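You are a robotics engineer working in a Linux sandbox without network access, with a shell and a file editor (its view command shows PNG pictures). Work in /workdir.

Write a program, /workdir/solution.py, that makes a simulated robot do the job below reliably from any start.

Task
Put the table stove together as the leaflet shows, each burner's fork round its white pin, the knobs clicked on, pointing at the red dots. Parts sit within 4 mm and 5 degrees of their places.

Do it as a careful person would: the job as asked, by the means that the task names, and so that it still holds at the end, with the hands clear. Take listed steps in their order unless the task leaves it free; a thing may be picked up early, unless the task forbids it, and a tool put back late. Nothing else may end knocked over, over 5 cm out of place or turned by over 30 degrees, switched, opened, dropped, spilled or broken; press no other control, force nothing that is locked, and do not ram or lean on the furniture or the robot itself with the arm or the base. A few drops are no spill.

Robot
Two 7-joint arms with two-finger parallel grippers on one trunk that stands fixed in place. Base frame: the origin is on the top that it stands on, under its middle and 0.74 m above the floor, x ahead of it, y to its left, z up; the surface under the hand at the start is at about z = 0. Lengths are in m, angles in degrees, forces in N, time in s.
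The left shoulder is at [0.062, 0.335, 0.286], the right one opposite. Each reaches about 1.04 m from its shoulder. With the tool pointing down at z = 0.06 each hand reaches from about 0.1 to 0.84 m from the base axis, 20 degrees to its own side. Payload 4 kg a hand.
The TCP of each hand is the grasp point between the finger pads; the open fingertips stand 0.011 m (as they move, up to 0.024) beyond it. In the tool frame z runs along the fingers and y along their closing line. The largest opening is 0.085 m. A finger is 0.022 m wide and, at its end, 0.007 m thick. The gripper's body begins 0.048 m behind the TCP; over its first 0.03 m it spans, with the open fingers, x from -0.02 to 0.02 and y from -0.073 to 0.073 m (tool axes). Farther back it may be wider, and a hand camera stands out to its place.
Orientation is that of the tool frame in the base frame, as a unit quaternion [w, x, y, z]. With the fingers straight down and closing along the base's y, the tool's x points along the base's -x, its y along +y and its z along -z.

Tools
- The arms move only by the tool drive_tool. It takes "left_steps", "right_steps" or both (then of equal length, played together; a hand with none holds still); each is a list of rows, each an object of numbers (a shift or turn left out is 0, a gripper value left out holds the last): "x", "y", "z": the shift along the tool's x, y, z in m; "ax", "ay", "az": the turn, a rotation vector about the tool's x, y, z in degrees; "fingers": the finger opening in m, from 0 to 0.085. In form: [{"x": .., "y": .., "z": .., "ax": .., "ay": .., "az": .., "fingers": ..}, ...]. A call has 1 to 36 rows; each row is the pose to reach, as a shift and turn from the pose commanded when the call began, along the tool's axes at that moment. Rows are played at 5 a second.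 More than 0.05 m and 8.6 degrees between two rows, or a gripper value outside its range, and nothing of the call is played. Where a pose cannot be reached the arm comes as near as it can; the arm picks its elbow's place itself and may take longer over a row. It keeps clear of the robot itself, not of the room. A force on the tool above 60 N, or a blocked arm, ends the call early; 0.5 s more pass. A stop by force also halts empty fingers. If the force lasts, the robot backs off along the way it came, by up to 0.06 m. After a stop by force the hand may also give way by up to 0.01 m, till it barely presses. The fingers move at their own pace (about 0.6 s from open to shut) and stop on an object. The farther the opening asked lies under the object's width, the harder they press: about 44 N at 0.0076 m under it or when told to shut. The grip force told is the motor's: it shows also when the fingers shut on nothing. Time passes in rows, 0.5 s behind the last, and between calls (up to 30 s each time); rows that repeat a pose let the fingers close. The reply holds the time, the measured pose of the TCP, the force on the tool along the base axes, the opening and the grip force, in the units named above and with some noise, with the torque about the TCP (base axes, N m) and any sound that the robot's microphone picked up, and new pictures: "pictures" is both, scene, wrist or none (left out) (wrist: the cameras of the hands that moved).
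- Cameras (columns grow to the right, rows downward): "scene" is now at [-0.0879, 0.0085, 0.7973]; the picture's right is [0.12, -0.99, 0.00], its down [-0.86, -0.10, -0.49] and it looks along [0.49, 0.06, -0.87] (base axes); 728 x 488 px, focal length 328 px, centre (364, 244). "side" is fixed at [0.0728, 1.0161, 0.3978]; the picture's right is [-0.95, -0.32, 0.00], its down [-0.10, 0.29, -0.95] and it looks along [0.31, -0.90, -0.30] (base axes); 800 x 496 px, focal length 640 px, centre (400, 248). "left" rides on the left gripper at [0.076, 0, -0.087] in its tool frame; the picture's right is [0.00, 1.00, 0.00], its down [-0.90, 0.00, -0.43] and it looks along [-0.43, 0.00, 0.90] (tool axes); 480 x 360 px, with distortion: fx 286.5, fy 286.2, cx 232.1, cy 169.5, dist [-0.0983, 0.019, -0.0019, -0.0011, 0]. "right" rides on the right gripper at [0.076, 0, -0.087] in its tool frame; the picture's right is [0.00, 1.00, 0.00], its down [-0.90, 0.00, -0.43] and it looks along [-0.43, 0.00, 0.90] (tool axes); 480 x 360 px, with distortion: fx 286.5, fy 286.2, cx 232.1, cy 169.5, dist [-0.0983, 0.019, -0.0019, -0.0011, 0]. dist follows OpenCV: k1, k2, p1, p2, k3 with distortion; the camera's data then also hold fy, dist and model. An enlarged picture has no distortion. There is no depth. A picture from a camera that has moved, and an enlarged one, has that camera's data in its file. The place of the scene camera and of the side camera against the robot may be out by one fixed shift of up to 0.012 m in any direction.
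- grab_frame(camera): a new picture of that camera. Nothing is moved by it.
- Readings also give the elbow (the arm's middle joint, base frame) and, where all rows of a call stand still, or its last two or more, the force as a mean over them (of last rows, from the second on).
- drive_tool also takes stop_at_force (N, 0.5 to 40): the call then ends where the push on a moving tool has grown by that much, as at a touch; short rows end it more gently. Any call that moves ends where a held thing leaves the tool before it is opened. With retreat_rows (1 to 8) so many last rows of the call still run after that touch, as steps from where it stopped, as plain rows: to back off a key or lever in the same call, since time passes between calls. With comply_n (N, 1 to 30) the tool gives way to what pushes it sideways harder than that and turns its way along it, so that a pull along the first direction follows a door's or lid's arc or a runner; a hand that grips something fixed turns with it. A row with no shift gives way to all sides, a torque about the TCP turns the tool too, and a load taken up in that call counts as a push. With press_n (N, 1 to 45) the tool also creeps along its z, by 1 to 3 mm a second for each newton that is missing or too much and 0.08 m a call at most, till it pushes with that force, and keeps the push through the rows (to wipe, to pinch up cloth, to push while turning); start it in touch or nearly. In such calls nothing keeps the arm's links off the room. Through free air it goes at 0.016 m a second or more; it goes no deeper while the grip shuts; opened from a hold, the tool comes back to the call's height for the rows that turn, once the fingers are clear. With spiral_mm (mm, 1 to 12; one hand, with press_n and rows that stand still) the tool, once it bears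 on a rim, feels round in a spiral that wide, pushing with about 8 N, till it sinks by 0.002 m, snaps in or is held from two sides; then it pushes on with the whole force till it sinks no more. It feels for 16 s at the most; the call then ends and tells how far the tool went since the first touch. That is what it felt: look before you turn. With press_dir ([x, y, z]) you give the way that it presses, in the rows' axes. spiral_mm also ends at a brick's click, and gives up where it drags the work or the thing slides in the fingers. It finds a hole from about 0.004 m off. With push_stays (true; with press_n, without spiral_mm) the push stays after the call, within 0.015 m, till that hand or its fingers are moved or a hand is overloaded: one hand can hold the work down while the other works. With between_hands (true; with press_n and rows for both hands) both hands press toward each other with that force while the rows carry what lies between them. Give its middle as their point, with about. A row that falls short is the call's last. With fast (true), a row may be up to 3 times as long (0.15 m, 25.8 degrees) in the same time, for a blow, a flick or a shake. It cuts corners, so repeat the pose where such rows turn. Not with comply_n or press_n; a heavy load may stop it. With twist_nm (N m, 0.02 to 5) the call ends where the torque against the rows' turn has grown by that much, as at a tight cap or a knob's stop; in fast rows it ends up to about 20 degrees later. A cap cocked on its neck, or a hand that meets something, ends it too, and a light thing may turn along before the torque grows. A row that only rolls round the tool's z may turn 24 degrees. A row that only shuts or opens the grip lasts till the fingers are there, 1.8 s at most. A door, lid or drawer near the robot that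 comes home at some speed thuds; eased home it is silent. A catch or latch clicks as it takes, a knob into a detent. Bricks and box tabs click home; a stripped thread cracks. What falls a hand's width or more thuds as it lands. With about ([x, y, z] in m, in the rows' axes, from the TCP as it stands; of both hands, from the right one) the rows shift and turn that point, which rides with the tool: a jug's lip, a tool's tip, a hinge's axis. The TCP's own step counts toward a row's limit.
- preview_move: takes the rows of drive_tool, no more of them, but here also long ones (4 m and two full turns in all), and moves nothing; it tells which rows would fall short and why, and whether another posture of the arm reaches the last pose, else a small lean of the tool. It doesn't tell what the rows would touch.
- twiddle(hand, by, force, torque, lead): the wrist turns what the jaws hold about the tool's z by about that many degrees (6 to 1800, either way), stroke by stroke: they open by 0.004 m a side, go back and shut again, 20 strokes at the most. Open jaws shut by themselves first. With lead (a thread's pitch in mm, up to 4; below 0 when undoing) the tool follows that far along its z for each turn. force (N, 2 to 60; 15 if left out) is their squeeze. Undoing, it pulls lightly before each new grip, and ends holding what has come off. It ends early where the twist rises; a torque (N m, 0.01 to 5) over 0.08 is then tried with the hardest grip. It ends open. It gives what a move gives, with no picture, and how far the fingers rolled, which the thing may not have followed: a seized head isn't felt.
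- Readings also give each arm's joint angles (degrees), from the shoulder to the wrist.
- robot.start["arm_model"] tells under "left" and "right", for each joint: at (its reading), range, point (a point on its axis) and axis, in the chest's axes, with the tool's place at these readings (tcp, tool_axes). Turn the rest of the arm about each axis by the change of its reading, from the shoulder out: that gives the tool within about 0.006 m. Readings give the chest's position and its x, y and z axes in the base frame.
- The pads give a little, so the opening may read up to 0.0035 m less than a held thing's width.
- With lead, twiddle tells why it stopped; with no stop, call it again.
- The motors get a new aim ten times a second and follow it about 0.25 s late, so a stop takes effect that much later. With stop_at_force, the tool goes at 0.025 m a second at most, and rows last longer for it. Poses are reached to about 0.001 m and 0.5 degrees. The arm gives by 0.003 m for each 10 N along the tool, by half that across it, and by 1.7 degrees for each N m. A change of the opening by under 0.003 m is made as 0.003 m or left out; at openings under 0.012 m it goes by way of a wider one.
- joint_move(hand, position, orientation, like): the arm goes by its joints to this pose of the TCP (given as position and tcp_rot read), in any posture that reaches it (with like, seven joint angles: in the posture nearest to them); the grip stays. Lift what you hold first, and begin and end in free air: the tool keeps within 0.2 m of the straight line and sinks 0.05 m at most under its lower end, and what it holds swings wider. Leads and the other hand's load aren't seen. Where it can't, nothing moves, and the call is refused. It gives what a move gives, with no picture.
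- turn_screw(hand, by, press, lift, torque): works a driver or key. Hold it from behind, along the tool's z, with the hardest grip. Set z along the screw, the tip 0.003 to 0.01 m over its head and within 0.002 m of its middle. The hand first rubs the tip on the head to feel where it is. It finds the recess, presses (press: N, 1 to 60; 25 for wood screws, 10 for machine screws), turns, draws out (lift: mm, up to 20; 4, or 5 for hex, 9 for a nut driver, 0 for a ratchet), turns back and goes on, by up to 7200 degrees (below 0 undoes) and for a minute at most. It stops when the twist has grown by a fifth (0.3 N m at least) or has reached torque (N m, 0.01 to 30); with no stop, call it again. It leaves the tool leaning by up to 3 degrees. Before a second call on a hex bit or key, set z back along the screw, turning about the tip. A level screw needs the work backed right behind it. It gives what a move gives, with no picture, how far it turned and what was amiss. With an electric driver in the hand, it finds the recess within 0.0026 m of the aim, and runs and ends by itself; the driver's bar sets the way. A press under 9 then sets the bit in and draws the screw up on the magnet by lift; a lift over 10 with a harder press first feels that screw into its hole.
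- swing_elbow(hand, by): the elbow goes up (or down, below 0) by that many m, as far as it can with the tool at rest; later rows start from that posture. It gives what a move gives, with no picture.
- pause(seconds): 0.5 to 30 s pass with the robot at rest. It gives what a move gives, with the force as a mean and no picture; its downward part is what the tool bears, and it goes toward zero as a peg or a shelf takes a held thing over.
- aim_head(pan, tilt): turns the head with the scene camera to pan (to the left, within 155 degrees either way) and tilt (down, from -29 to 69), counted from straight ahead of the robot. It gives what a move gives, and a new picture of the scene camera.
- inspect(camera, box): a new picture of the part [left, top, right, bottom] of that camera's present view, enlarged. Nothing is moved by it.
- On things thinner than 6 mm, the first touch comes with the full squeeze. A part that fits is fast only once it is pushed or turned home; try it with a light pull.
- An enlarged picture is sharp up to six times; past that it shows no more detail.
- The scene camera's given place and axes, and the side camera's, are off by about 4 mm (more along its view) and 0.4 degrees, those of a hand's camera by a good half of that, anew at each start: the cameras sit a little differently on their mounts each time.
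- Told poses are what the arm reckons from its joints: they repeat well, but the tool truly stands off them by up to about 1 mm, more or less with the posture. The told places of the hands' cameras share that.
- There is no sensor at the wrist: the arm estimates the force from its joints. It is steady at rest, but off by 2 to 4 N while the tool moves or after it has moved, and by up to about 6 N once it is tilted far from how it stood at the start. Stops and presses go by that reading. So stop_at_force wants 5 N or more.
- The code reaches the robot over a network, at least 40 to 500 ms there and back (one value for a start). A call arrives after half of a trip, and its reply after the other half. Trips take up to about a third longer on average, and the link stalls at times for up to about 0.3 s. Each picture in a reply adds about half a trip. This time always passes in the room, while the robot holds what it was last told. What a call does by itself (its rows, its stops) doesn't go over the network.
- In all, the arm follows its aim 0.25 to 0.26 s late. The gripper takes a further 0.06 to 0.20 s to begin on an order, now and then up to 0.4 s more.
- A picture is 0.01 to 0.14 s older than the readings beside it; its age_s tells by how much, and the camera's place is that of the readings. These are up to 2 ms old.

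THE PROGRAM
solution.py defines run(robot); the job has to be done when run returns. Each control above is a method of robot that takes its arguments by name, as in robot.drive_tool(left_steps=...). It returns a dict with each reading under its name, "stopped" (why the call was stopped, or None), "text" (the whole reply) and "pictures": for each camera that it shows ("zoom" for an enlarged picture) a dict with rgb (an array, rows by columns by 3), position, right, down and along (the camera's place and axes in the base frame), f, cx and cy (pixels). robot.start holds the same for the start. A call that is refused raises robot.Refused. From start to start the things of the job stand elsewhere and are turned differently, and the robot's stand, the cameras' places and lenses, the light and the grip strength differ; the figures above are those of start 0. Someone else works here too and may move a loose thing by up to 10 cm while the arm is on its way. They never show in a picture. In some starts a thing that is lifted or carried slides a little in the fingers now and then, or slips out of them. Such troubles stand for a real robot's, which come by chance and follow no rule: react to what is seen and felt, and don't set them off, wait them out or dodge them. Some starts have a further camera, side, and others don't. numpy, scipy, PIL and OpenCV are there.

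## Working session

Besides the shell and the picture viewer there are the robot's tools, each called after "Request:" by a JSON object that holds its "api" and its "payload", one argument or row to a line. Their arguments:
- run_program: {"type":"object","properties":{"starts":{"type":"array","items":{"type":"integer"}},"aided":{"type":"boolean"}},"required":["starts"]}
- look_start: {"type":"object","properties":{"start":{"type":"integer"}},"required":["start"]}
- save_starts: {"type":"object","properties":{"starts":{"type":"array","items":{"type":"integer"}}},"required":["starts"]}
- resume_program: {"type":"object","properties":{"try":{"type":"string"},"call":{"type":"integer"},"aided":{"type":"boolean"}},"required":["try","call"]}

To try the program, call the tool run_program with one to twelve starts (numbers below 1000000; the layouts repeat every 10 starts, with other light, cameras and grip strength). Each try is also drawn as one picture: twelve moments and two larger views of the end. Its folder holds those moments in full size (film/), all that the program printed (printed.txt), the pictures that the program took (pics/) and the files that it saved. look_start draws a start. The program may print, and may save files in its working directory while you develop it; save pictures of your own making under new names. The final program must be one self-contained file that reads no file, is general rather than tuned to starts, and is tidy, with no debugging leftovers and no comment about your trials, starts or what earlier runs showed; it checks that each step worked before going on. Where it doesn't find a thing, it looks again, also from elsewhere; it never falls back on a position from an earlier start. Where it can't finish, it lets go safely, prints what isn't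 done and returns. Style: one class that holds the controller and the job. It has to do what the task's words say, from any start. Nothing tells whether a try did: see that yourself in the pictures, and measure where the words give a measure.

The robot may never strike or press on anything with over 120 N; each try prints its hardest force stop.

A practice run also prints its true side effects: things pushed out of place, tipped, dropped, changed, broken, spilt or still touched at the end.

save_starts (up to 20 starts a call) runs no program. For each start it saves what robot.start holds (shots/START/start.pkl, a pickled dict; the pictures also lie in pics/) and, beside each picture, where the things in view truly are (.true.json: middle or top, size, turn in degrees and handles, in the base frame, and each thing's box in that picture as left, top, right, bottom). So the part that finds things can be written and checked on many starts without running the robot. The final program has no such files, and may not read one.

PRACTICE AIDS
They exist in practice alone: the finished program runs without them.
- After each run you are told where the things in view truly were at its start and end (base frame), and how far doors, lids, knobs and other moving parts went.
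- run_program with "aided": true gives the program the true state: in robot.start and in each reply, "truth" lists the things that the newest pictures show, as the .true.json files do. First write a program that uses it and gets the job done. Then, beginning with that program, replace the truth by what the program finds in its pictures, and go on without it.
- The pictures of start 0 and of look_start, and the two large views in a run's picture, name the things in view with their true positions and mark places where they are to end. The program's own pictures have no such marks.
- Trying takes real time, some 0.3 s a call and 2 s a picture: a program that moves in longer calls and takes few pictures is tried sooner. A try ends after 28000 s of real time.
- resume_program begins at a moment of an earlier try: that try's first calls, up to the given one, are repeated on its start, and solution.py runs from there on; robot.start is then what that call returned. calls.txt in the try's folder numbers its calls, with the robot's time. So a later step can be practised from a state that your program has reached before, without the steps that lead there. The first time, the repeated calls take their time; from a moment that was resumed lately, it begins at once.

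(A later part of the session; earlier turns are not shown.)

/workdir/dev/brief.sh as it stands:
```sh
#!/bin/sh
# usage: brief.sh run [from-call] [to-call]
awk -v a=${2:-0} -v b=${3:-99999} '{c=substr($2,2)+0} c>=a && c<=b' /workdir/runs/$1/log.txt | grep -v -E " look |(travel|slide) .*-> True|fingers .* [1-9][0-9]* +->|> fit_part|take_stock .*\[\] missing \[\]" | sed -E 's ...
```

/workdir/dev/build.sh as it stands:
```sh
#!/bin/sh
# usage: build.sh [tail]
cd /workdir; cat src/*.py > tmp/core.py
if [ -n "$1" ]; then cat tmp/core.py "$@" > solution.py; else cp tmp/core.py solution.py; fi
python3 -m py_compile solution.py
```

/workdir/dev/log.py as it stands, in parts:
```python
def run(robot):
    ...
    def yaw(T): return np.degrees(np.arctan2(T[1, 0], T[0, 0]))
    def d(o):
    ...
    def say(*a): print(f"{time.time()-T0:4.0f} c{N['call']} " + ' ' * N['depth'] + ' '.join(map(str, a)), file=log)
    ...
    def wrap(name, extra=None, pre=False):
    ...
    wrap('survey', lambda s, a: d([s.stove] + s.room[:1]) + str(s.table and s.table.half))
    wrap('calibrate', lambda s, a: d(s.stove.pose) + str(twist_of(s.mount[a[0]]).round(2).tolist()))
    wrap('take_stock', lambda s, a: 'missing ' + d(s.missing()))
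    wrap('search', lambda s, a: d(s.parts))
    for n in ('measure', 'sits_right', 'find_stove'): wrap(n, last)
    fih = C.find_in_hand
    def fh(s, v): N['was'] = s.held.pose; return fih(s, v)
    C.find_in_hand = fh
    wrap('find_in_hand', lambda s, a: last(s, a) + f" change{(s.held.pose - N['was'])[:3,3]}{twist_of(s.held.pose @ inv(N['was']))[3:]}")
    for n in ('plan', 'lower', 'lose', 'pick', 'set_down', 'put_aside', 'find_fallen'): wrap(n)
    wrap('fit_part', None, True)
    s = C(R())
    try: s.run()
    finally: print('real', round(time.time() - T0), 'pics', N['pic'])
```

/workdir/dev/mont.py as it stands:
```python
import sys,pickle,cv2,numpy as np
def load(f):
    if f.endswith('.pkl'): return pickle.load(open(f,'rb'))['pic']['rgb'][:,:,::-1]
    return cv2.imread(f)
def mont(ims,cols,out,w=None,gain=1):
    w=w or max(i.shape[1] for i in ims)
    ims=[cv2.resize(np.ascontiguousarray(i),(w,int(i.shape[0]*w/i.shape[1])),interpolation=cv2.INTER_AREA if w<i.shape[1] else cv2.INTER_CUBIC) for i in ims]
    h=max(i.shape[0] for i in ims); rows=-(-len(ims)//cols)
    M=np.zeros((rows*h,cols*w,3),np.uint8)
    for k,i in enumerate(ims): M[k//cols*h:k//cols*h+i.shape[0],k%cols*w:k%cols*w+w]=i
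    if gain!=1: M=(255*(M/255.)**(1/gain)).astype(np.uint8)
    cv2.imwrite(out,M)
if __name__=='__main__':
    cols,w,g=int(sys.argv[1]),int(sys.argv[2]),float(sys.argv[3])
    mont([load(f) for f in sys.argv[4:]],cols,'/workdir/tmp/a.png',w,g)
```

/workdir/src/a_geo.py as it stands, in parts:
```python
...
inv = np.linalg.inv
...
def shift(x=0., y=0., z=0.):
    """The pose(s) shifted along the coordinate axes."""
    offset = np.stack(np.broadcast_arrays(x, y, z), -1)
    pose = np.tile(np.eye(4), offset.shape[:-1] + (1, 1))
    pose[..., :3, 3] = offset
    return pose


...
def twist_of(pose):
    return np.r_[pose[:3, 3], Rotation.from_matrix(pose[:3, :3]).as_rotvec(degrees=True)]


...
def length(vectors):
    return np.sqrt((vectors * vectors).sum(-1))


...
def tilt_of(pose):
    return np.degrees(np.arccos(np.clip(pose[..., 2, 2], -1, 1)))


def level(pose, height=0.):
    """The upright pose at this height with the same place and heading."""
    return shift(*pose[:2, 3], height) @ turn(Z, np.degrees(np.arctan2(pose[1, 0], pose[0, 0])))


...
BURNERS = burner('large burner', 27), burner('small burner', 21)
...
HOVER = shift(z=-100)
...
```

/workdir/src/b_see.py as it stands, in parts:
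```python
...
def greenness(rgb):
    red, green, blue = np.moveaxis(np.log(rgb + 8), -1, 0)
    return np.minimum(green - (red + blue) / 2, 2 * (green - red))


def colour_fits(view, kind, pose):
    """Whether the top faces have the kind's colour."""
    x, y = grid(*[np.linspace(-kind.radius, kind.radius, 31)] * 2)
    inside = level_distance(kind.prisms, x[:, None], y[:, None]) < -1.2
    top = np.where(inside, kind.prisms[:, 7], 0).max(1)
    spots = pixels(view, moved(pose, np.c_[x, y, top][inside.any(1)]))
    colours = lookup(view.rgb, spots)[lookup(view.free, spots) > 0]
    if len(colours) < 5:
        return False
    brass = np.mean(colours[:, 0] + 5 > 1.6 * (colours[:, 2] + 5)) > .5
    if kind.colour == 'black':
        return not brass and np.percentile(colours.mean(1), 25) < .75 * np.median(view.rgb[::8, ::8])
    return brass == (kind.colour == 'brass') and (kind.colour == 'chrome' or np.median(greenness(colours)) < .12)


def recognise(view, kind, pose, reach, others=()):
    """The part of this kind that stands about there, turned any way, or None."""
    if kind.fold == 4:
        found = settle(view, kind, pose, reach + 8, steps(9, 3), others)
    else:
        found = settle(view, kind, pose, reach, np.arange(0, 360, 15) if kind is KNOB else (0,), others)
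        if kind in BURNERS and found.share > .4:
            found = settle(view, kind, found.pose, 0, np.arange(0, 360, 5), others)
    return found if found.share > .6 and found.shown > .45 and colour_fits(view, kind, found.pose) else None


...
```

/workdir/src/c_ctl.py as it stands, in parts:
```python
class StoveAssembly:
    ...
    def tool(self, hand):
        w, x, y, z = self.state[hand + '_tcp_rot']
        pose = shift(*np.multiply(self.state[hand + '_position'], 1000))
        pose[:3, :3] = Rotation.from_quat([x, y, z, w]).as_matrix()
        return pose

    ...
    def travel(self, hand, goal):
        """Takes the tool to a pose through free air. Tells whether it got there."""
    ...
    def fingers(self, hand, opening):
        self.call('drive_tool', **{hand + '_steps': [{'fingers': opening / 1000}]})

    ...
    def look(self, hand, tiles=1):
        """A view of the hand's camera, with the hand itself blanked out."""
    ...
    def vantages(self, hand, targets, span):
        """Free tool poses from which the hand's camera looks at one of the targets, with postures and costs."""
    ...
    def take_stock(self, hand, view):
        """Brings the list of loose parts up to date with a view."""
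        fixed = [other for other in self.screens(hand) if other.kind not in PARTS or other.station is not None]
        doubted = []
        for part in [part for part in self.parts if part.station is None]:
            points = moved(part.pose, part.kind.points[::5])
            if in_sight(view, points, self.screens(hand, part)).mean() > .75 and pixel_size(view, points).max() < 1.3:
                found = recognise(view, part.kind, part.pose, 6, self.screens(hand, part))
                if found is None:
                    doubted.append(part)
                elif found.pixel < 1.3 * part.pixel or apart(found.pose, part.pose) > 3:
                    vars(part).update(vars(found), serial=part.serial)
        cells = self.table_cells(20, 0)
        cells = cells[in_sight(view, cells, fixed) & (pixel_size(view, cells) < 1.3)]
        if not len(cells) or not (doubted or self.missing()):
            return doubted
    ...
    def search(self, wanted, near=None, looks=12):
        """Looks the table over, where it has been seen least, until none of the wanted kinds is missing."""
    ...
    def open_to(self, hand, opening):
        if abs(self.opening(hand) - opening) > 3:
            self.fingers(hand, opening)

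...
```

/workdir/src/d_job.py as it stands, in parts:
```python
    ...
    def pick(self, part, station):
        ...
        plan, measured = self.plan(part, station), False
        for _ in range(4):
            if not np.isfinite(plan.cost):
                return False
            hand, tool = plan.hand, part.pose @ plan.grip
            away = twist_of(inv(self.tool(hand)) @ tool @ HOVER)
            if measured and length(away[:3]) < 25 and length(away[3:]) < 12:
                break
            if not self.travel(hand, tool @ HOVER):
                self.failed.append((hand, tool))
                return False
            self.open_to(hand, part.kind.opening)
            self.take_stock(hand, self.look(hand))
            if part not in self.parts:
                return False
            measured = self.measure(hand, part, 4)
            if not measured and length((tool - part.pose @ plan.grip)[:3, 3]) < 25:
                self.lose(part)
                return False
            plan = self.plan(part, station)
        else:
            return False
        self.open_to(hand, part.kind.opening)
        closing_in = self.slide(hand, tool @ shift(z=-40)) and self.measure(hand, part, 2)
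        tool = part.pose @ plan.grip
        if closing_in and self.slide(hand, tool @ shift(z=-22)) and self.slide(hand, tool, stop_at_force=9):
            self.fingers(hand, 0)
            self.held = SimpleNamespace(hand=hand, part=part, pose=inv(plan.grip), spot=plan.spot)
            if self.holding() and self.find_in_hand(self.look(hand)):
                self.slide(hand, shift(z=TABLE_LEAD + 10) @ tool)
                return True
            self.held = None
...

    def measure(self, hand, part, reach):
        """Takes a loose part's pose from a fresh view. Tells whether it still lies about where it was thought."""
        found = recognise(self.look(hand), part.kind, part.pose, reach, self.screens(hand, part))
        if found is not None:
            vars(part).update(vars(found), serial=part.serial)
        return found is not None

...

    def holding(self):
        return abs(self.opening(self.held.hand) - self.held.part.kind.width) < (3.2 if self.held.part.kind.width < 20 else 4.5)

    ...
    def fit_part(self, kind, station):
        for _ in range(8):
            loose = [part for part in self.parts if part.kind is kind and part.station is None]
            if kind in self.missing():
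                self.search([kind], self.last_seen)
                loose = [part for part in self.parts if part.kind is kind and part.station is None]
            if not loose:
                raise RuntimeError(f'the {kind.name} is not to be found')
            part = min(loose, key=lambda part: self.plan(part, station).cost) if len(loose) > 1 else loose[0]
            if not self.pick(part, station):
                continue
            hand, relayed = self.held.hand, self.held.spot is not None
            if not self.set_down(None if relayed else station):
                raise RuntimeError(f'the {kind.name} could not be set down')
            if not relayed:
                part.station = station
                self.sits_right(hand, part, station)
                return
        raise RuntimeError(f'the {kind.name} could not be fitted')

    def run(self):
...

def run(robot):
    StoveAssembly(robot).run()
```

View /workdir/tmp/a.png

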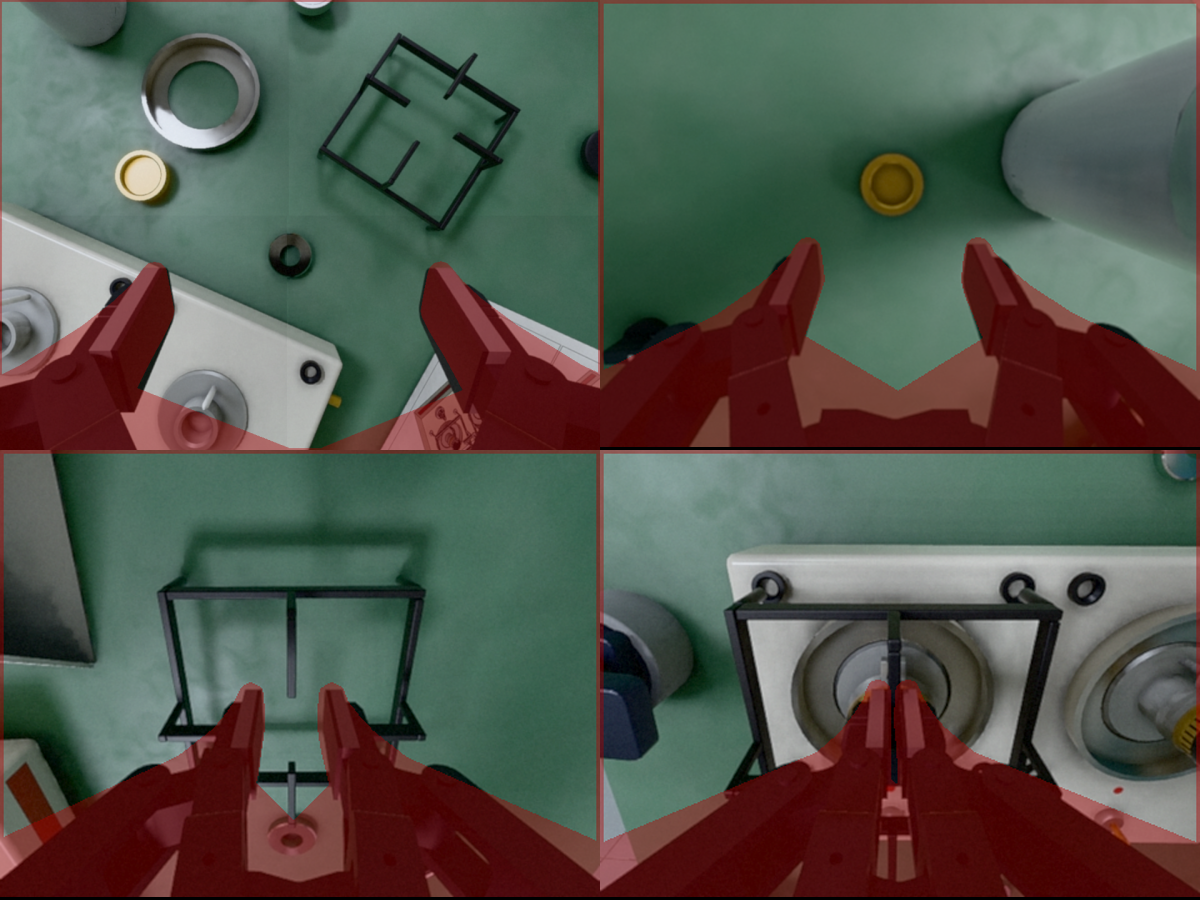

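```bash
cd /workdir; python3 - <<'E'
p='src/b_see.py'; s=open(p).read()
a=s.index("    brass = np.mean"); b=s.index("def recognise")
s=s[:a]+'''    yellowness = np.median((colours[:, 0] - colours[:, 2]) / (colours[:, 0] + colours[:, 2] + 20))
    if kind.colour == 'brass' or yellowness > .25:
        return kind.colour == 'brass' and yellowness > .11
    if kind.colour == 'black':
        return np.percentile(colours.mean(1), 25) < .75 * np.median(view.rgb[::8, ::8])
    return kind.colour == 'chrome' or np.median(greenness(colours)) < .12


'''+s[b:]
open(p,'w').write(s)
p='src/d_job.py'; s=open(p).read()
s=s.replace('''            if not self.travel(hand, tool @ HOVER):
                self.failed.append((hand, tool))
                return False
            self.open_to(hand, part.kind.opening)
            self.take_stock(hand, self.look(hand))
            if part not in self.parts:
                return False
            measured = self.measure(hand, part, 4)
''','''            self.open_to(hand, part.kind.opening)
            if not self.travel(hand, tool @ HOVER):
                self.failed.append((hand, tool))
                return False
            view = self.look(hand)
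            self.take_stock(hand, view)
            if part not in self.parts:
                return False
            measured = self.measure(hand, part, 4, view)
''')
s=s.replace("self.measure(hand, part, 2)","self.measure(hand, part, 2, self.look(hand))").replace("def measure(self, hand, part, reach):","def measure(self, hand, part, reach, view):").replace("found = recognise(self.look(hand), part.kind","found = recognise(view, part.kind")
open(p,'w').write(s)
p='dev/log.py'; s=open(p).read()
s=s.replace("    wrap('find_in_hand', lambda s, a: last(s, a) + f\" change{(s.held.pose - N['was'])[:3,3]}{twist_of(s.held.pose @ inv(N['was']))[3:]}\")",
'''    def vs_truth(kind, pose):
        T = [t for t in N.get('truth') or [] if t['name'] == kind.name]
        if not T: return ''
        c = (pose @ shift(0, 5.5 * (kind in BURNERS), kind.high[2] / 2))[:3, 3]
        t = min(T, key=lambda t: length(1000 * np.array(t['centre']) - c)); e = c - 1000 * np.array(t['centre'])
        dy = (yaw(pose) - t['yaw'] + 180 / max(kind.fold, 1)) % (360 / max(kind.fold, 1)) - 180 / max(kind.fold, 1)
        return f" E{e}" + (f"dy{dy:.0f}" if kind.fold else '') + f" tt{t['tilt']}/{tilt_of(pose):.0f}" + (' OFF' if length(e[:2]) > 2.2 or (kind.fold and abs(dy) > 3) else '')
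    G['vs_truth'] = vs_truth
    wrap('find_in_hand', lambda s, a: f"s{N['last'].share:.2f} change{(s.held.pose - N['was'])[:3,3]}{twist_of(s.held.pose @ inv(N['was']))[3:]}" + vs_truth(s.held.part.kind, s.tool(s.held.hand) @ s.held.pose))''')
open(p,'w').write(s)
E
dev/build.sh dev/log.py
```

```text
(no output)
```

Request:
{"api": "run_program", "payload": {
  "starts": [1,2,3],
  "aided": true
}}

```text
start 1: the program ran to its end; ended at 499 s after 298 calls; force stops 0; side effects: none; picture: runs/012_start1/film.png
truly, at the start (base frame, m): table stove middle [0.347, -0.265, 0.057], turned -87.0 degrees; drip pan middle [0.286, 0.056, 0.008], turned -81.0 degrees; large burner middle [0.187, 0.191, 0.016], turned 63.0 degrees; large flame ring middle [0.382, 0.254, 0.01], turned 45.0 degrees; large burner cap middle [0.278, 0.335, 0.008], turned -89.0 degrees; pan support middle [0.478, 0.077, 0.037], turned 26.0 degrees; knob ring middle [0.39, 0.345, 0.005], turned 83.0 degrees; drip pan middle [0.167, -0.585, 0.008], turned -12.0 degrees; small burner middle [0.3, -0.595, 0.016], turned -174.0 degrees; small flame ring middle [0.217, -0.72, 0.01], turned -168.0 degrees; small burner cap middle [0.465, -0.793, 0.008], turned -72.0 degrees; pan support middle [0.502, -0.597, 0.037], turned -26.0 degrees; knob ring middle [0.646, -0.699, 0.005], turned 90.0 degrees; gas knob middle [0.292, 0.222, 0.014], turned -59.0 degrees; gas knob middle [0.314, -0.74, 0.014], turned 25.0 degrees; leaflet middle [0.704, -0.205, 0.133], turned -88.0 degrees
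truly, at the end (base frame, m): table stove middle [0.347, -0.265, 0.057], turned -87.0 degrees; drip pan middle [0.386, -0.347, 0.078], turned -121.0 degrees; large burner middle [0.382, -0.162, 0.092], turned -87.0 degrees; large flame ring middle [0.377, -0.162, 0.11], turned 19.0 degrees; large burner cap middle [0.378, -0.161, 0.12], turned -131.0 degrees; pan support middle [0.386, -0.346, 0.107], turned 3.0 degrees; knob ring middle [0.263, -0.352, 0.075], turned 100.0 degrees; drip pan middle [0.377, -0.163, 0.078], turned 94.0 degrees; small burner middle [0.391, -0.345, 0.092], turned -88.0 degrees; small flame ring middle [0.387, -0.345, 0.11], turned -90.0 degrees; small burner cap middle [0.388, -0.345, 0.12], turned -24.0 degrees; pan support middle [0.377, -0.162, 0.107], turned 3.0 degrees; knob ring middle [0.253, -0.168, 0.075], turned -87.0 degrees; gas knob middle [0.292, 0.222, 0.014], turned -59.0 degrees; gas knob middle [0.242, -0.717, 0.014], turned 54.0 degrees
Stopped: the gas knob could not be set down.
real 364 pics 86

start 2: the program ran to its end; ended at 550 s after 238 calls; force stops 0; side effects: none; picture: runs/012_start2/film.png
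truly, at the start (base frame, m): table stove middle [0.318, -0.049, 0.057], turned -180.0 degrees; drip pan middle [0.223, 0.314, 0.008], turned -25.0 degrees; large burner middle [0.206, 0.486, 0.016], turned -155.0 degrees; large flame ring middle [0.459, 0.39, 0.01], turned 69.0 degrees; large burner cap middle [0.635, 0.355, 0.008], turned 147.0 degrees; pan support middle [0.484, 0.194, 0.037], turned 103.0 degrees; knob ring middle [0.65, 0.537, 0.005], turned 147.0 degrees; drip pan middle [0.197, -0.288, 0.008], turned 86.0 degrees; small burner middle [0.126, -0.439, 0.016], turned 160.0 degrees; small flame ring middle [0.424, -0.498, 0.01], turned 118.0 degrees; small burner cap middle [0.405, -0.427, 0.008], turned 90.0 degrees; pan support middle [0.494, -0.301, 0.037], turned -93.0 degrees; knob ring middle [0.646, -0.475, 0.005], turned -76.0 degrees; gas knob middle [0.436, 0.545, 0.014], turned 32.0 degrees; gas knob middle [0.322, -0.412, 0.014], turned -111.0 degrees; leaflet middle [0.705, -0.027, 0.133], turned -89.0 degrees
truly, at the end (base frame, m): table stove middle [0.318, -0.049, 0.057], turned -180.0 degrees; drip pan middle [0.234, -0.084, 0.078], turned -5.0 degrees; large burner middle [0.419, -0.09, 0.092], turned -180.0 degrees; large flame ring middle [0.418, -0.084, 0.11], turned 9.0 degrees; large burner cap middle [0.419, -0.085, 0.12], turned 102.0 degrees; pan support middle [0.484, 0.194, 0.037], turned 103.0 degrees; knob ring middle [0.65, 0.537, 0.005], turned 147.0 degrees; drip pan middle [0.419, -0.084, 0.078], turned 86.0 degrees; small burner middle [0.235, -0.089, 0.092], turned -179.0 degrees; small flame ring middle [0.235, -0.084, 0.11], turned -152.0 degrees; small burner cap middle [0.401, -0.436, 0.008],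 turned 93.0 degrees; pan support middle [0.494, -0.301, 0.037], turned -93.0 degrees; knob ring middle [0.646, -0.475, 0.005], turned -76.0 degrees; gas knob middle [0.436, 0.545, 0.014], turned 32.0 degrees; gas knob middle [0.322, -0.412, 0.014], turned -111.0 degrees
Stopped: the small burner cap could not be set down.
real 408 pics 66

start 3: the program ran to its end; ended at 318 s after 136 calls; force stops 0; side effects: none; picture: runs/012_start3/film.png
truly, at the start (base frame, m): table stove middle [0.356, -0.26, 0.057], turned -90.0 degrees; drip pan middle [0.198, 0.03, 0.008], turned -97.0 degrees; large burner middle [0.218, 0.158, 0.016], turned -158.0 degrees; large flame ring middle [0.415, 0.345, 0.01], turned 133.0 degrees; large burner cap middle [0.17, 0.302, 0.008], turned 100.0 degrees; pan support middle [0.501, 0.041, 0.037], turned -10.0 degrees; knob ring middle [0.35, 0.053, 0.005], turned -147.0 degrees; drip pan middle [0.29, -0.55, 0.008], turned -90.0 degrees; small burner middle [0.102, -0.595, 0.016], turned 159.0 degrees; small flame ring middle [0.16, -0.391, 0.01], turned 150.0 degrees; small burner cap middle [0.358, -0.777, 0.008], turned 149.0 degrees; pan support middle [0.452, -0.555, 0.037], turned -92.0 degrees; knob ring middle [0.509, -0.716, 0.005], turned 92.0 degrees; gas knob middle [0.305, 0.334, 0.014], turned -93.0 degrees; gas knob middle [0.226, -0.72, 0.014], turned -6.0 degrees; leaflet middle [0.706, -0.351, 0.133], turned -90.0 degrees
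truly, at the end (base frame, m): table stove middle [0.356, -0.26, 0.057], turned -90.0 degrees; drip pan middle [0.392, -0.344, 0.078], turned -155.0 degrees; large burner middle [0.396, -0.159, 0.092], turned -90.0 degrees; large flame ring middle [0.415, 0.345, 0.01], turned 133.0 degrees; large burner cap middle [0.17, 0.302, 0.008], turned 100.0 degrees; pan support middle [0.501, 0.041, 0.037], turned -10.0 degrees; knob ring middle [0.35, 0.053, 0.005], turned -147.0 degrees; drip pan middle [0.391, -0.16, 0.078], turned -15.0 degrees; small burner middle [0.172, -0.593, 0.015], turned 138.0 degrees; small flame ring middle [0.16, -0.391, 0.01], turned 150.0 degrees; small burner cap middle [0.358, -0.777, 0.008], turned 149.0 degrees; pan support middle [0.467, -0.614, 0.037], turned -94.0 degrees; knob ring middle [0.509, -0.716, 0.005], turned 92.0 degrees; gas knob middle [0.305, 0.334, 0.014], turned -93.0 degrees; gas knob middle [0.226, -0.72, 0.014], turned -6.0 degrees
Stopped: the small burner could not be set down.
real 254 pics 37
```

```bash
cd /workdir; for s in 1 2 3; do echo == $s; dev/brief.sh 012_start$s | grep -E "OFF|False|!!|REFUSED|lose|calibrate|survey|^c[0-9]+ search|spot<|take_stock [a-z]+ -> \[[a-z]" | grep -v "stop_at_force': 7" | cut -c1-170; echo ..; dev/brief.sh 012_start$s | tail -9; done
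```

```text
== 1
c5 survey -> None [stove<382.8 -254.7 0.0 y-87.0 t0.0>s0.96n269,leaflet<607.4 -206.0 4.9 y-87.8 t61.6>s0.99n140][457.5 707.5]
c13 calibrate left -> None <381.6 -253.5 0.1 y-87.1 t0.0>[-0.75, 1.8, 2.87, -0.24, -0.2, -0.04]
c22 calibrate right -> None <380.9 -254.3 -0.2 y-87.1 t0.0>[-1.9, -0.07, -2.83, 0.01, 0.24, -0.15]
c32 search [drip pan,large burner,small burner,large flame ring,small flame ring,large burner cap,small burner cap,pan support,knob ring,gas knob] -> True [pan support<47
c264 take_stock left -> [gas knob<291.4 221.2 0.0 y-58.6 t0.0>s0.94n72] missing []
c297 !! joint_move ['stopped (right hand): the held thing left the tool; the commanded pose is now the measured one']
c297 travel right <254.3 -167.8 144.6 y-177.2 t0.7> -> False err[ 58.6 -572.7 -29.6] 112.2 q[-57 35 -2 95 2 49 5] F[0.5, 0.1, -2.6] w0.0
c297 set_down 0 -> False 
..
c288 measure right -> True gas knob<313.0 -739.9 0.0 y24.3 t0.0>s0.79n80
c288 plan gas knob 0 -> plan right c0.3 lean-0 spotNone 
c290 measure right -> True gas knob<313.3 -740.0 0.0 y24.8 t0.0>s0.71n84
c293 fingers right 0 -> None w11.9
c294 find_in_hand -> True s0.83 change[0.4 0.3 0.2][ 0.1 0.7 -0. ] E[-0.2 -0. -0.3]dy0 tt0/1
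c295 pick gas knob 0 -> True 
c297 !! joint_move ['stopped (right hand): the held thing left the tool; the commanded pose is now the measured one']
c297 travel right <254.3 -167.8 144.6 y-177.2 t0.7> -> False err[ 58.6 -572.7 -29.6] 112.2 q[-57 35 -2 95 2 49 5] F[0.5, 0.1, -2.6] w0.0
c297 set_down 0 -> False 
== 2
c5 survey -> None [stove<326.3 -77.3 0.0 y-179.7 t0.0>s0.96n270,leaflet<608.3 -20.0 8.2 y-88.7 t62.1>s1.00n140][456.5 711.2]
c14 calibrate left -> None <326.6 -84.4 -0.2 y-179.9 t0.0>[-0.68, 2.85, 4.34, -0.18, 0.13, -0.11]
c24 calibrate right -> None <326.2 -84.5 0.0 y-180.0 t0.0>[-1.6, 0.94, -1.38, 0.07, -0.14, 0.13]
c60 search [drip pan,large burner,small burner,large flame ring,small flame ring,large burner cap,small burner cap,pan support,knob ring,gas knob] -> True [pan support<49
c115 measure left -> False large burner<206.5 491.3 0.0 y-155.8 t0.0>s0.07n154
c116 pick large burner 0 -> False 
c118 pick large burner 0 -> False 
c164 take_stock left -> [gas knob<435.4 544.3 0.0 y32.9 t0.0>s0.95n77] missing []
c185 take_stock right -> [gas knob<321.5 -410.7 0.0 y-110.1 t0.0>s0.91n89] missing []
c230 take_stock right -> [gas knob<321.5 -410.7 0.0 y-110.1 t0.0>s0.91n89] missing []
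c236 find_in_hand -> True s1.00 change[ 0.3 0.2 -1.2][-0.1 -0.9 -0. ] E[-2.2 1.1 1.1] tt0/1 OFF
c237 !! drive_tool ['stopped in row 2 (right hand): the held thing left the tool; the commanded pose is now the measured one']
c237 slide right <402.9 -426.4 69.1 y-30.0 t0.0> -> False err[-0.2 -0.1 0.4] 0.3 q[-16 29 0 122 0 29 14] F[0.1, -1.9, -0.9] w13.3
c237 set_down 1 -> False 
..
c230 measure right -> True small burner cap<403.0 -426.7 0.0 y0.0 t0.0>s1.00n46
c230 plan small burner cap 1 -> plan right c0.0 lean-0 spotNone 
c232 measure right -> True small burner cap<402.9 -426.4 0.0 y0.0 t0.0>s1.00n46
c235 fingers right 0 -> None w43.5
c236 find_in_hand -> True s1.00 change[ 0.3 0.2 -1.2][-0.1 -0.9 -0. ] E[-2.2 1.1 1.1] tt0/1 OFF
c237 !! drive_tool ['stopped in row 2 (right hand): the held thing left the tool; the commanded pose is now the measured one']
c237 slide right <402.9 -426.4 69.1 y-30.0 t0.0> -> False err[-0.2 -0.1 0.4] 0.3 q[-16 29 0 122 0 29 14] F[0.1, -1.9, -0.9] w13.3
c237 pick small burner cap 1 -> True 
c237 set_down 1 -> False 
== 3
c5 survey -> None [stove<391.9 -248.1 0.0 y-89.6 t0.0>s0.95n269,leaflet<608.5 -345.0 -1.8 y-89.4 t61.4>s0.98n140][457.5 700. ]
c13 calibrate left -> None <391.7 -251.3 -0.6 y-90.1 t0.0>[0.91, -0.25, 2.36, 0.38, -0.26, 0.15]
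c23 calibrate right -> None <390.9 -250.9 -0.1 y-89.7 t0.0>[0.4, -0.3, 3.18, 0.19, 0.02, -0.21]
c43 take_stock right -> [knob ring<350.8 53.2 0.0 y0.0 t0.0>s0.79n107] missing [drip pan,pan support]
c58 take_stock right -> [knob ring<509.1 -716.5 0.0 y0.0 t0.0>s0.79n107] missing []
c58 search [drip pan,large burner,small burner,large flame ring,small flame ring,large burner cap,small burner cap,pan support,knob ring,gas knob] -> True [pan support<50
c135 !! joint_move ['stopped (right hand): the held thing left the tool; the commanded pose is now the measured one']
c135 travel right <390.5 -342.1 168.0 y0.1 t0.8> -> False err[-167.4 -225.5 -64.2] 77.1 q[-54 18 -2 132 2 30 19] F[-0.6, -0.2, -0.4] w0.0
c135 set_down 1 -> False 
..
c127 measure right -> True small burner<104.0 -590.1 0.0 y157.8 t0.0>s0.82n145
c127 plan small burner 1 -> plan right c0.3 lean-0 spotNone 
c129 measure right -> True small burner<104.0 -589.7 0.0 y158.3 t0.0>s0.86n147
c132 fingers right 0 -> None w41.9
c133 find_in_hand -> True s0.85 change[ 0.7 0.4 -0.7][-0.5 0.6 -0.1] E[-0.4 -0.1 0.5]dy-1 tt1/1
c134 pick small burner 1 -> True 
c135 !! joint_move ['stopped (right hand): the held thing left the tool; the commanded pose is now the measured one']
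c135 travel right <390.5 -342.1 168.0 y0.1 t0.8> -> False err[-167.4 -225.5 -64.2] 77.1 q[-54 18 -2 132 2 30 19] F[-0.6, -0.2, -0.4] w0.0
c135 set_down 1 -> False 
```

```bash
cd /workdir; for s in 1 3; do tail -6 runs/012_start$s/calls.txt | cut -c1-220; done; tail -5 runs/012_start2/calls.txt | cut -c1-200; ls runs/012_start3/film; python3 dev/mont.py 2 900 1.3 $(ls runs/012_start3/film/* | tail -2) $(ls runs/012_start1/film/* | tail -2)
```

```text
293 491.9 s drive_tool
294 492.0 s inspect
295 493.1 s drive_tool
296 495.2 s joint_move
297 495.8 s joint_move
298 498.5 s joint_move
131 309.9 s drive_tool
132 311.4 s drive_tool
133 311.4 s inspect
134 312.5 s drive_tool
135 314.5 s joint_move
136 318.1 s joint_move
234 542.9 s drive_tool
235 544.8 s drive_tool
236 545.0 s inspect
237 546.4 s drive_tool
238 550.2 s joint_move
00_0s.png
01_18s.png
02_37s.png
03_58s.png
04_73s.png
05_100s.png
06_130s.png
07_178s.png
08_207s.png
09_244s.png
10_276s.png
11_318s.png
```

View /workdir/tmp/a.png

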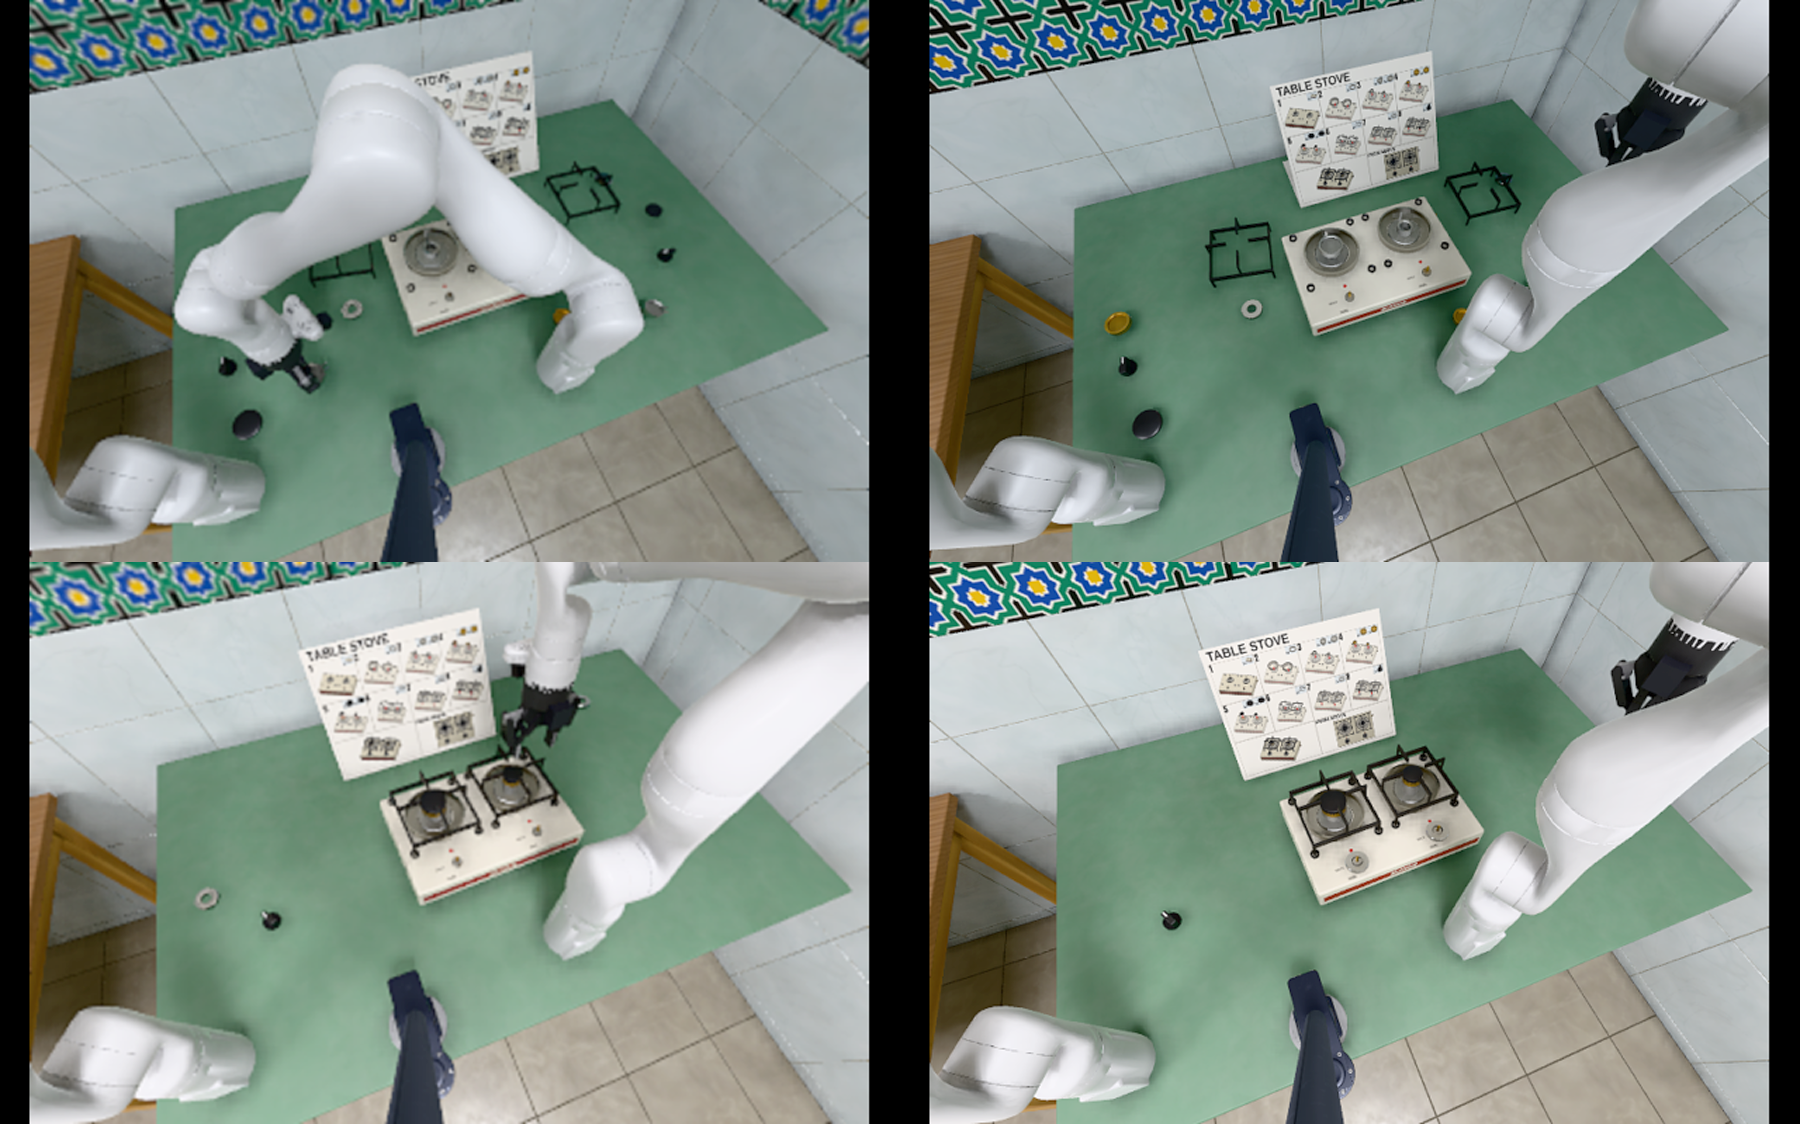

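```bash
cd /workdir; python3 - <<'E'
p='src/d_job.py'; s=open(p).read()
s=s.replace('''                raise RuntimeError(f'the {kind.name} could not be set down')
''','''                if self.holding():
                    raise RuntimeError(f'the {kind.name} could not be set down')
                self.slipped()
                continue
''')
s=s.replace('''    def holding(self):''','''    def slipped(self):
        """Notes that the held part has left the fingers."""
        self.parts.remove(self.held.part)
        self.held, self.last_seen = None, level(self.tool(self.held.hand))

    def holding(self):''')
open(p,'w').write(s)
p='dev/log.py'; s=open(p).read()
s=s.replace("    wrap('fit_part', None, True)",'''    sl = C.slipped
    def slip(s):
        kind, hand = s.held.part.kind, s.held.hand; T = s.tool(hand); sl(s)
        say('SLIP', kind.name, hand, d(T))
        if not globals().get('SHOOT'): return
        s.open_to(hand, 85)
        P = T[:3, 3] * (1, 1, 0)
        for roll, span in ((0, 330), (-110, 200), (0, 200), (110, 200)):
            tools, joints, cost = s.vantages(hand, P[None], span)
            if any(s.travel(hand, tools[i]) for i in np.argsort(cost + abs(joints[:, 6] - roll) / 20)[:4]):
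                s.look(hand); L = [t for t in N['truth'] or [] if t['name'] == kind.name]
                if L: t = min(L, key=lambda t: length(1000 * np.array(t['centre']) - P)); P = 1000 * np.array(t['centre']); say('LANDED', t)
    C.slipped = slip
    wrap('fit_part', None, True)''').replace("def run(robot):","SHOOT = True\n\n\ndef run(robot):")
open(p,'w').write(s)
E
dev/build.sh dev/log.py; grep -h find_in_hand runs/012_start*/log.txt | python3 -c "
import sys,re
for l in sys.stdin:
    m=re.search(r'change\[(.*?)\]\[(.*?)\]',l); a=[abs(float(x)) for x in m[1].split()]; b=[abs(float(x)) for x in m[2].split()]
    if max(a)>2.6 or max(b)>2.6 or 'False' in l: print(l.strip())"
```

```text
121 c46   find_in_hand view  -> True s0.74 change[-1.3 -0.4  4.3][ 2.2  0.5 -0.2] E[-1.  -1.1 -1.9] tt2/2
195 c73   find_in_hand view  -> True s0.77 change[ 0.  -1.4  3.7][2.1 0.4 0. ] E[-0.4 -0.3 -0.6] tt2/2
214 c96   find_in_hand view  -> True s0.78 change[-1.5 -0.3  3.5][-0.8  0.3  0.1] E[-1.5  0.9 -0.7] tt2/1
```

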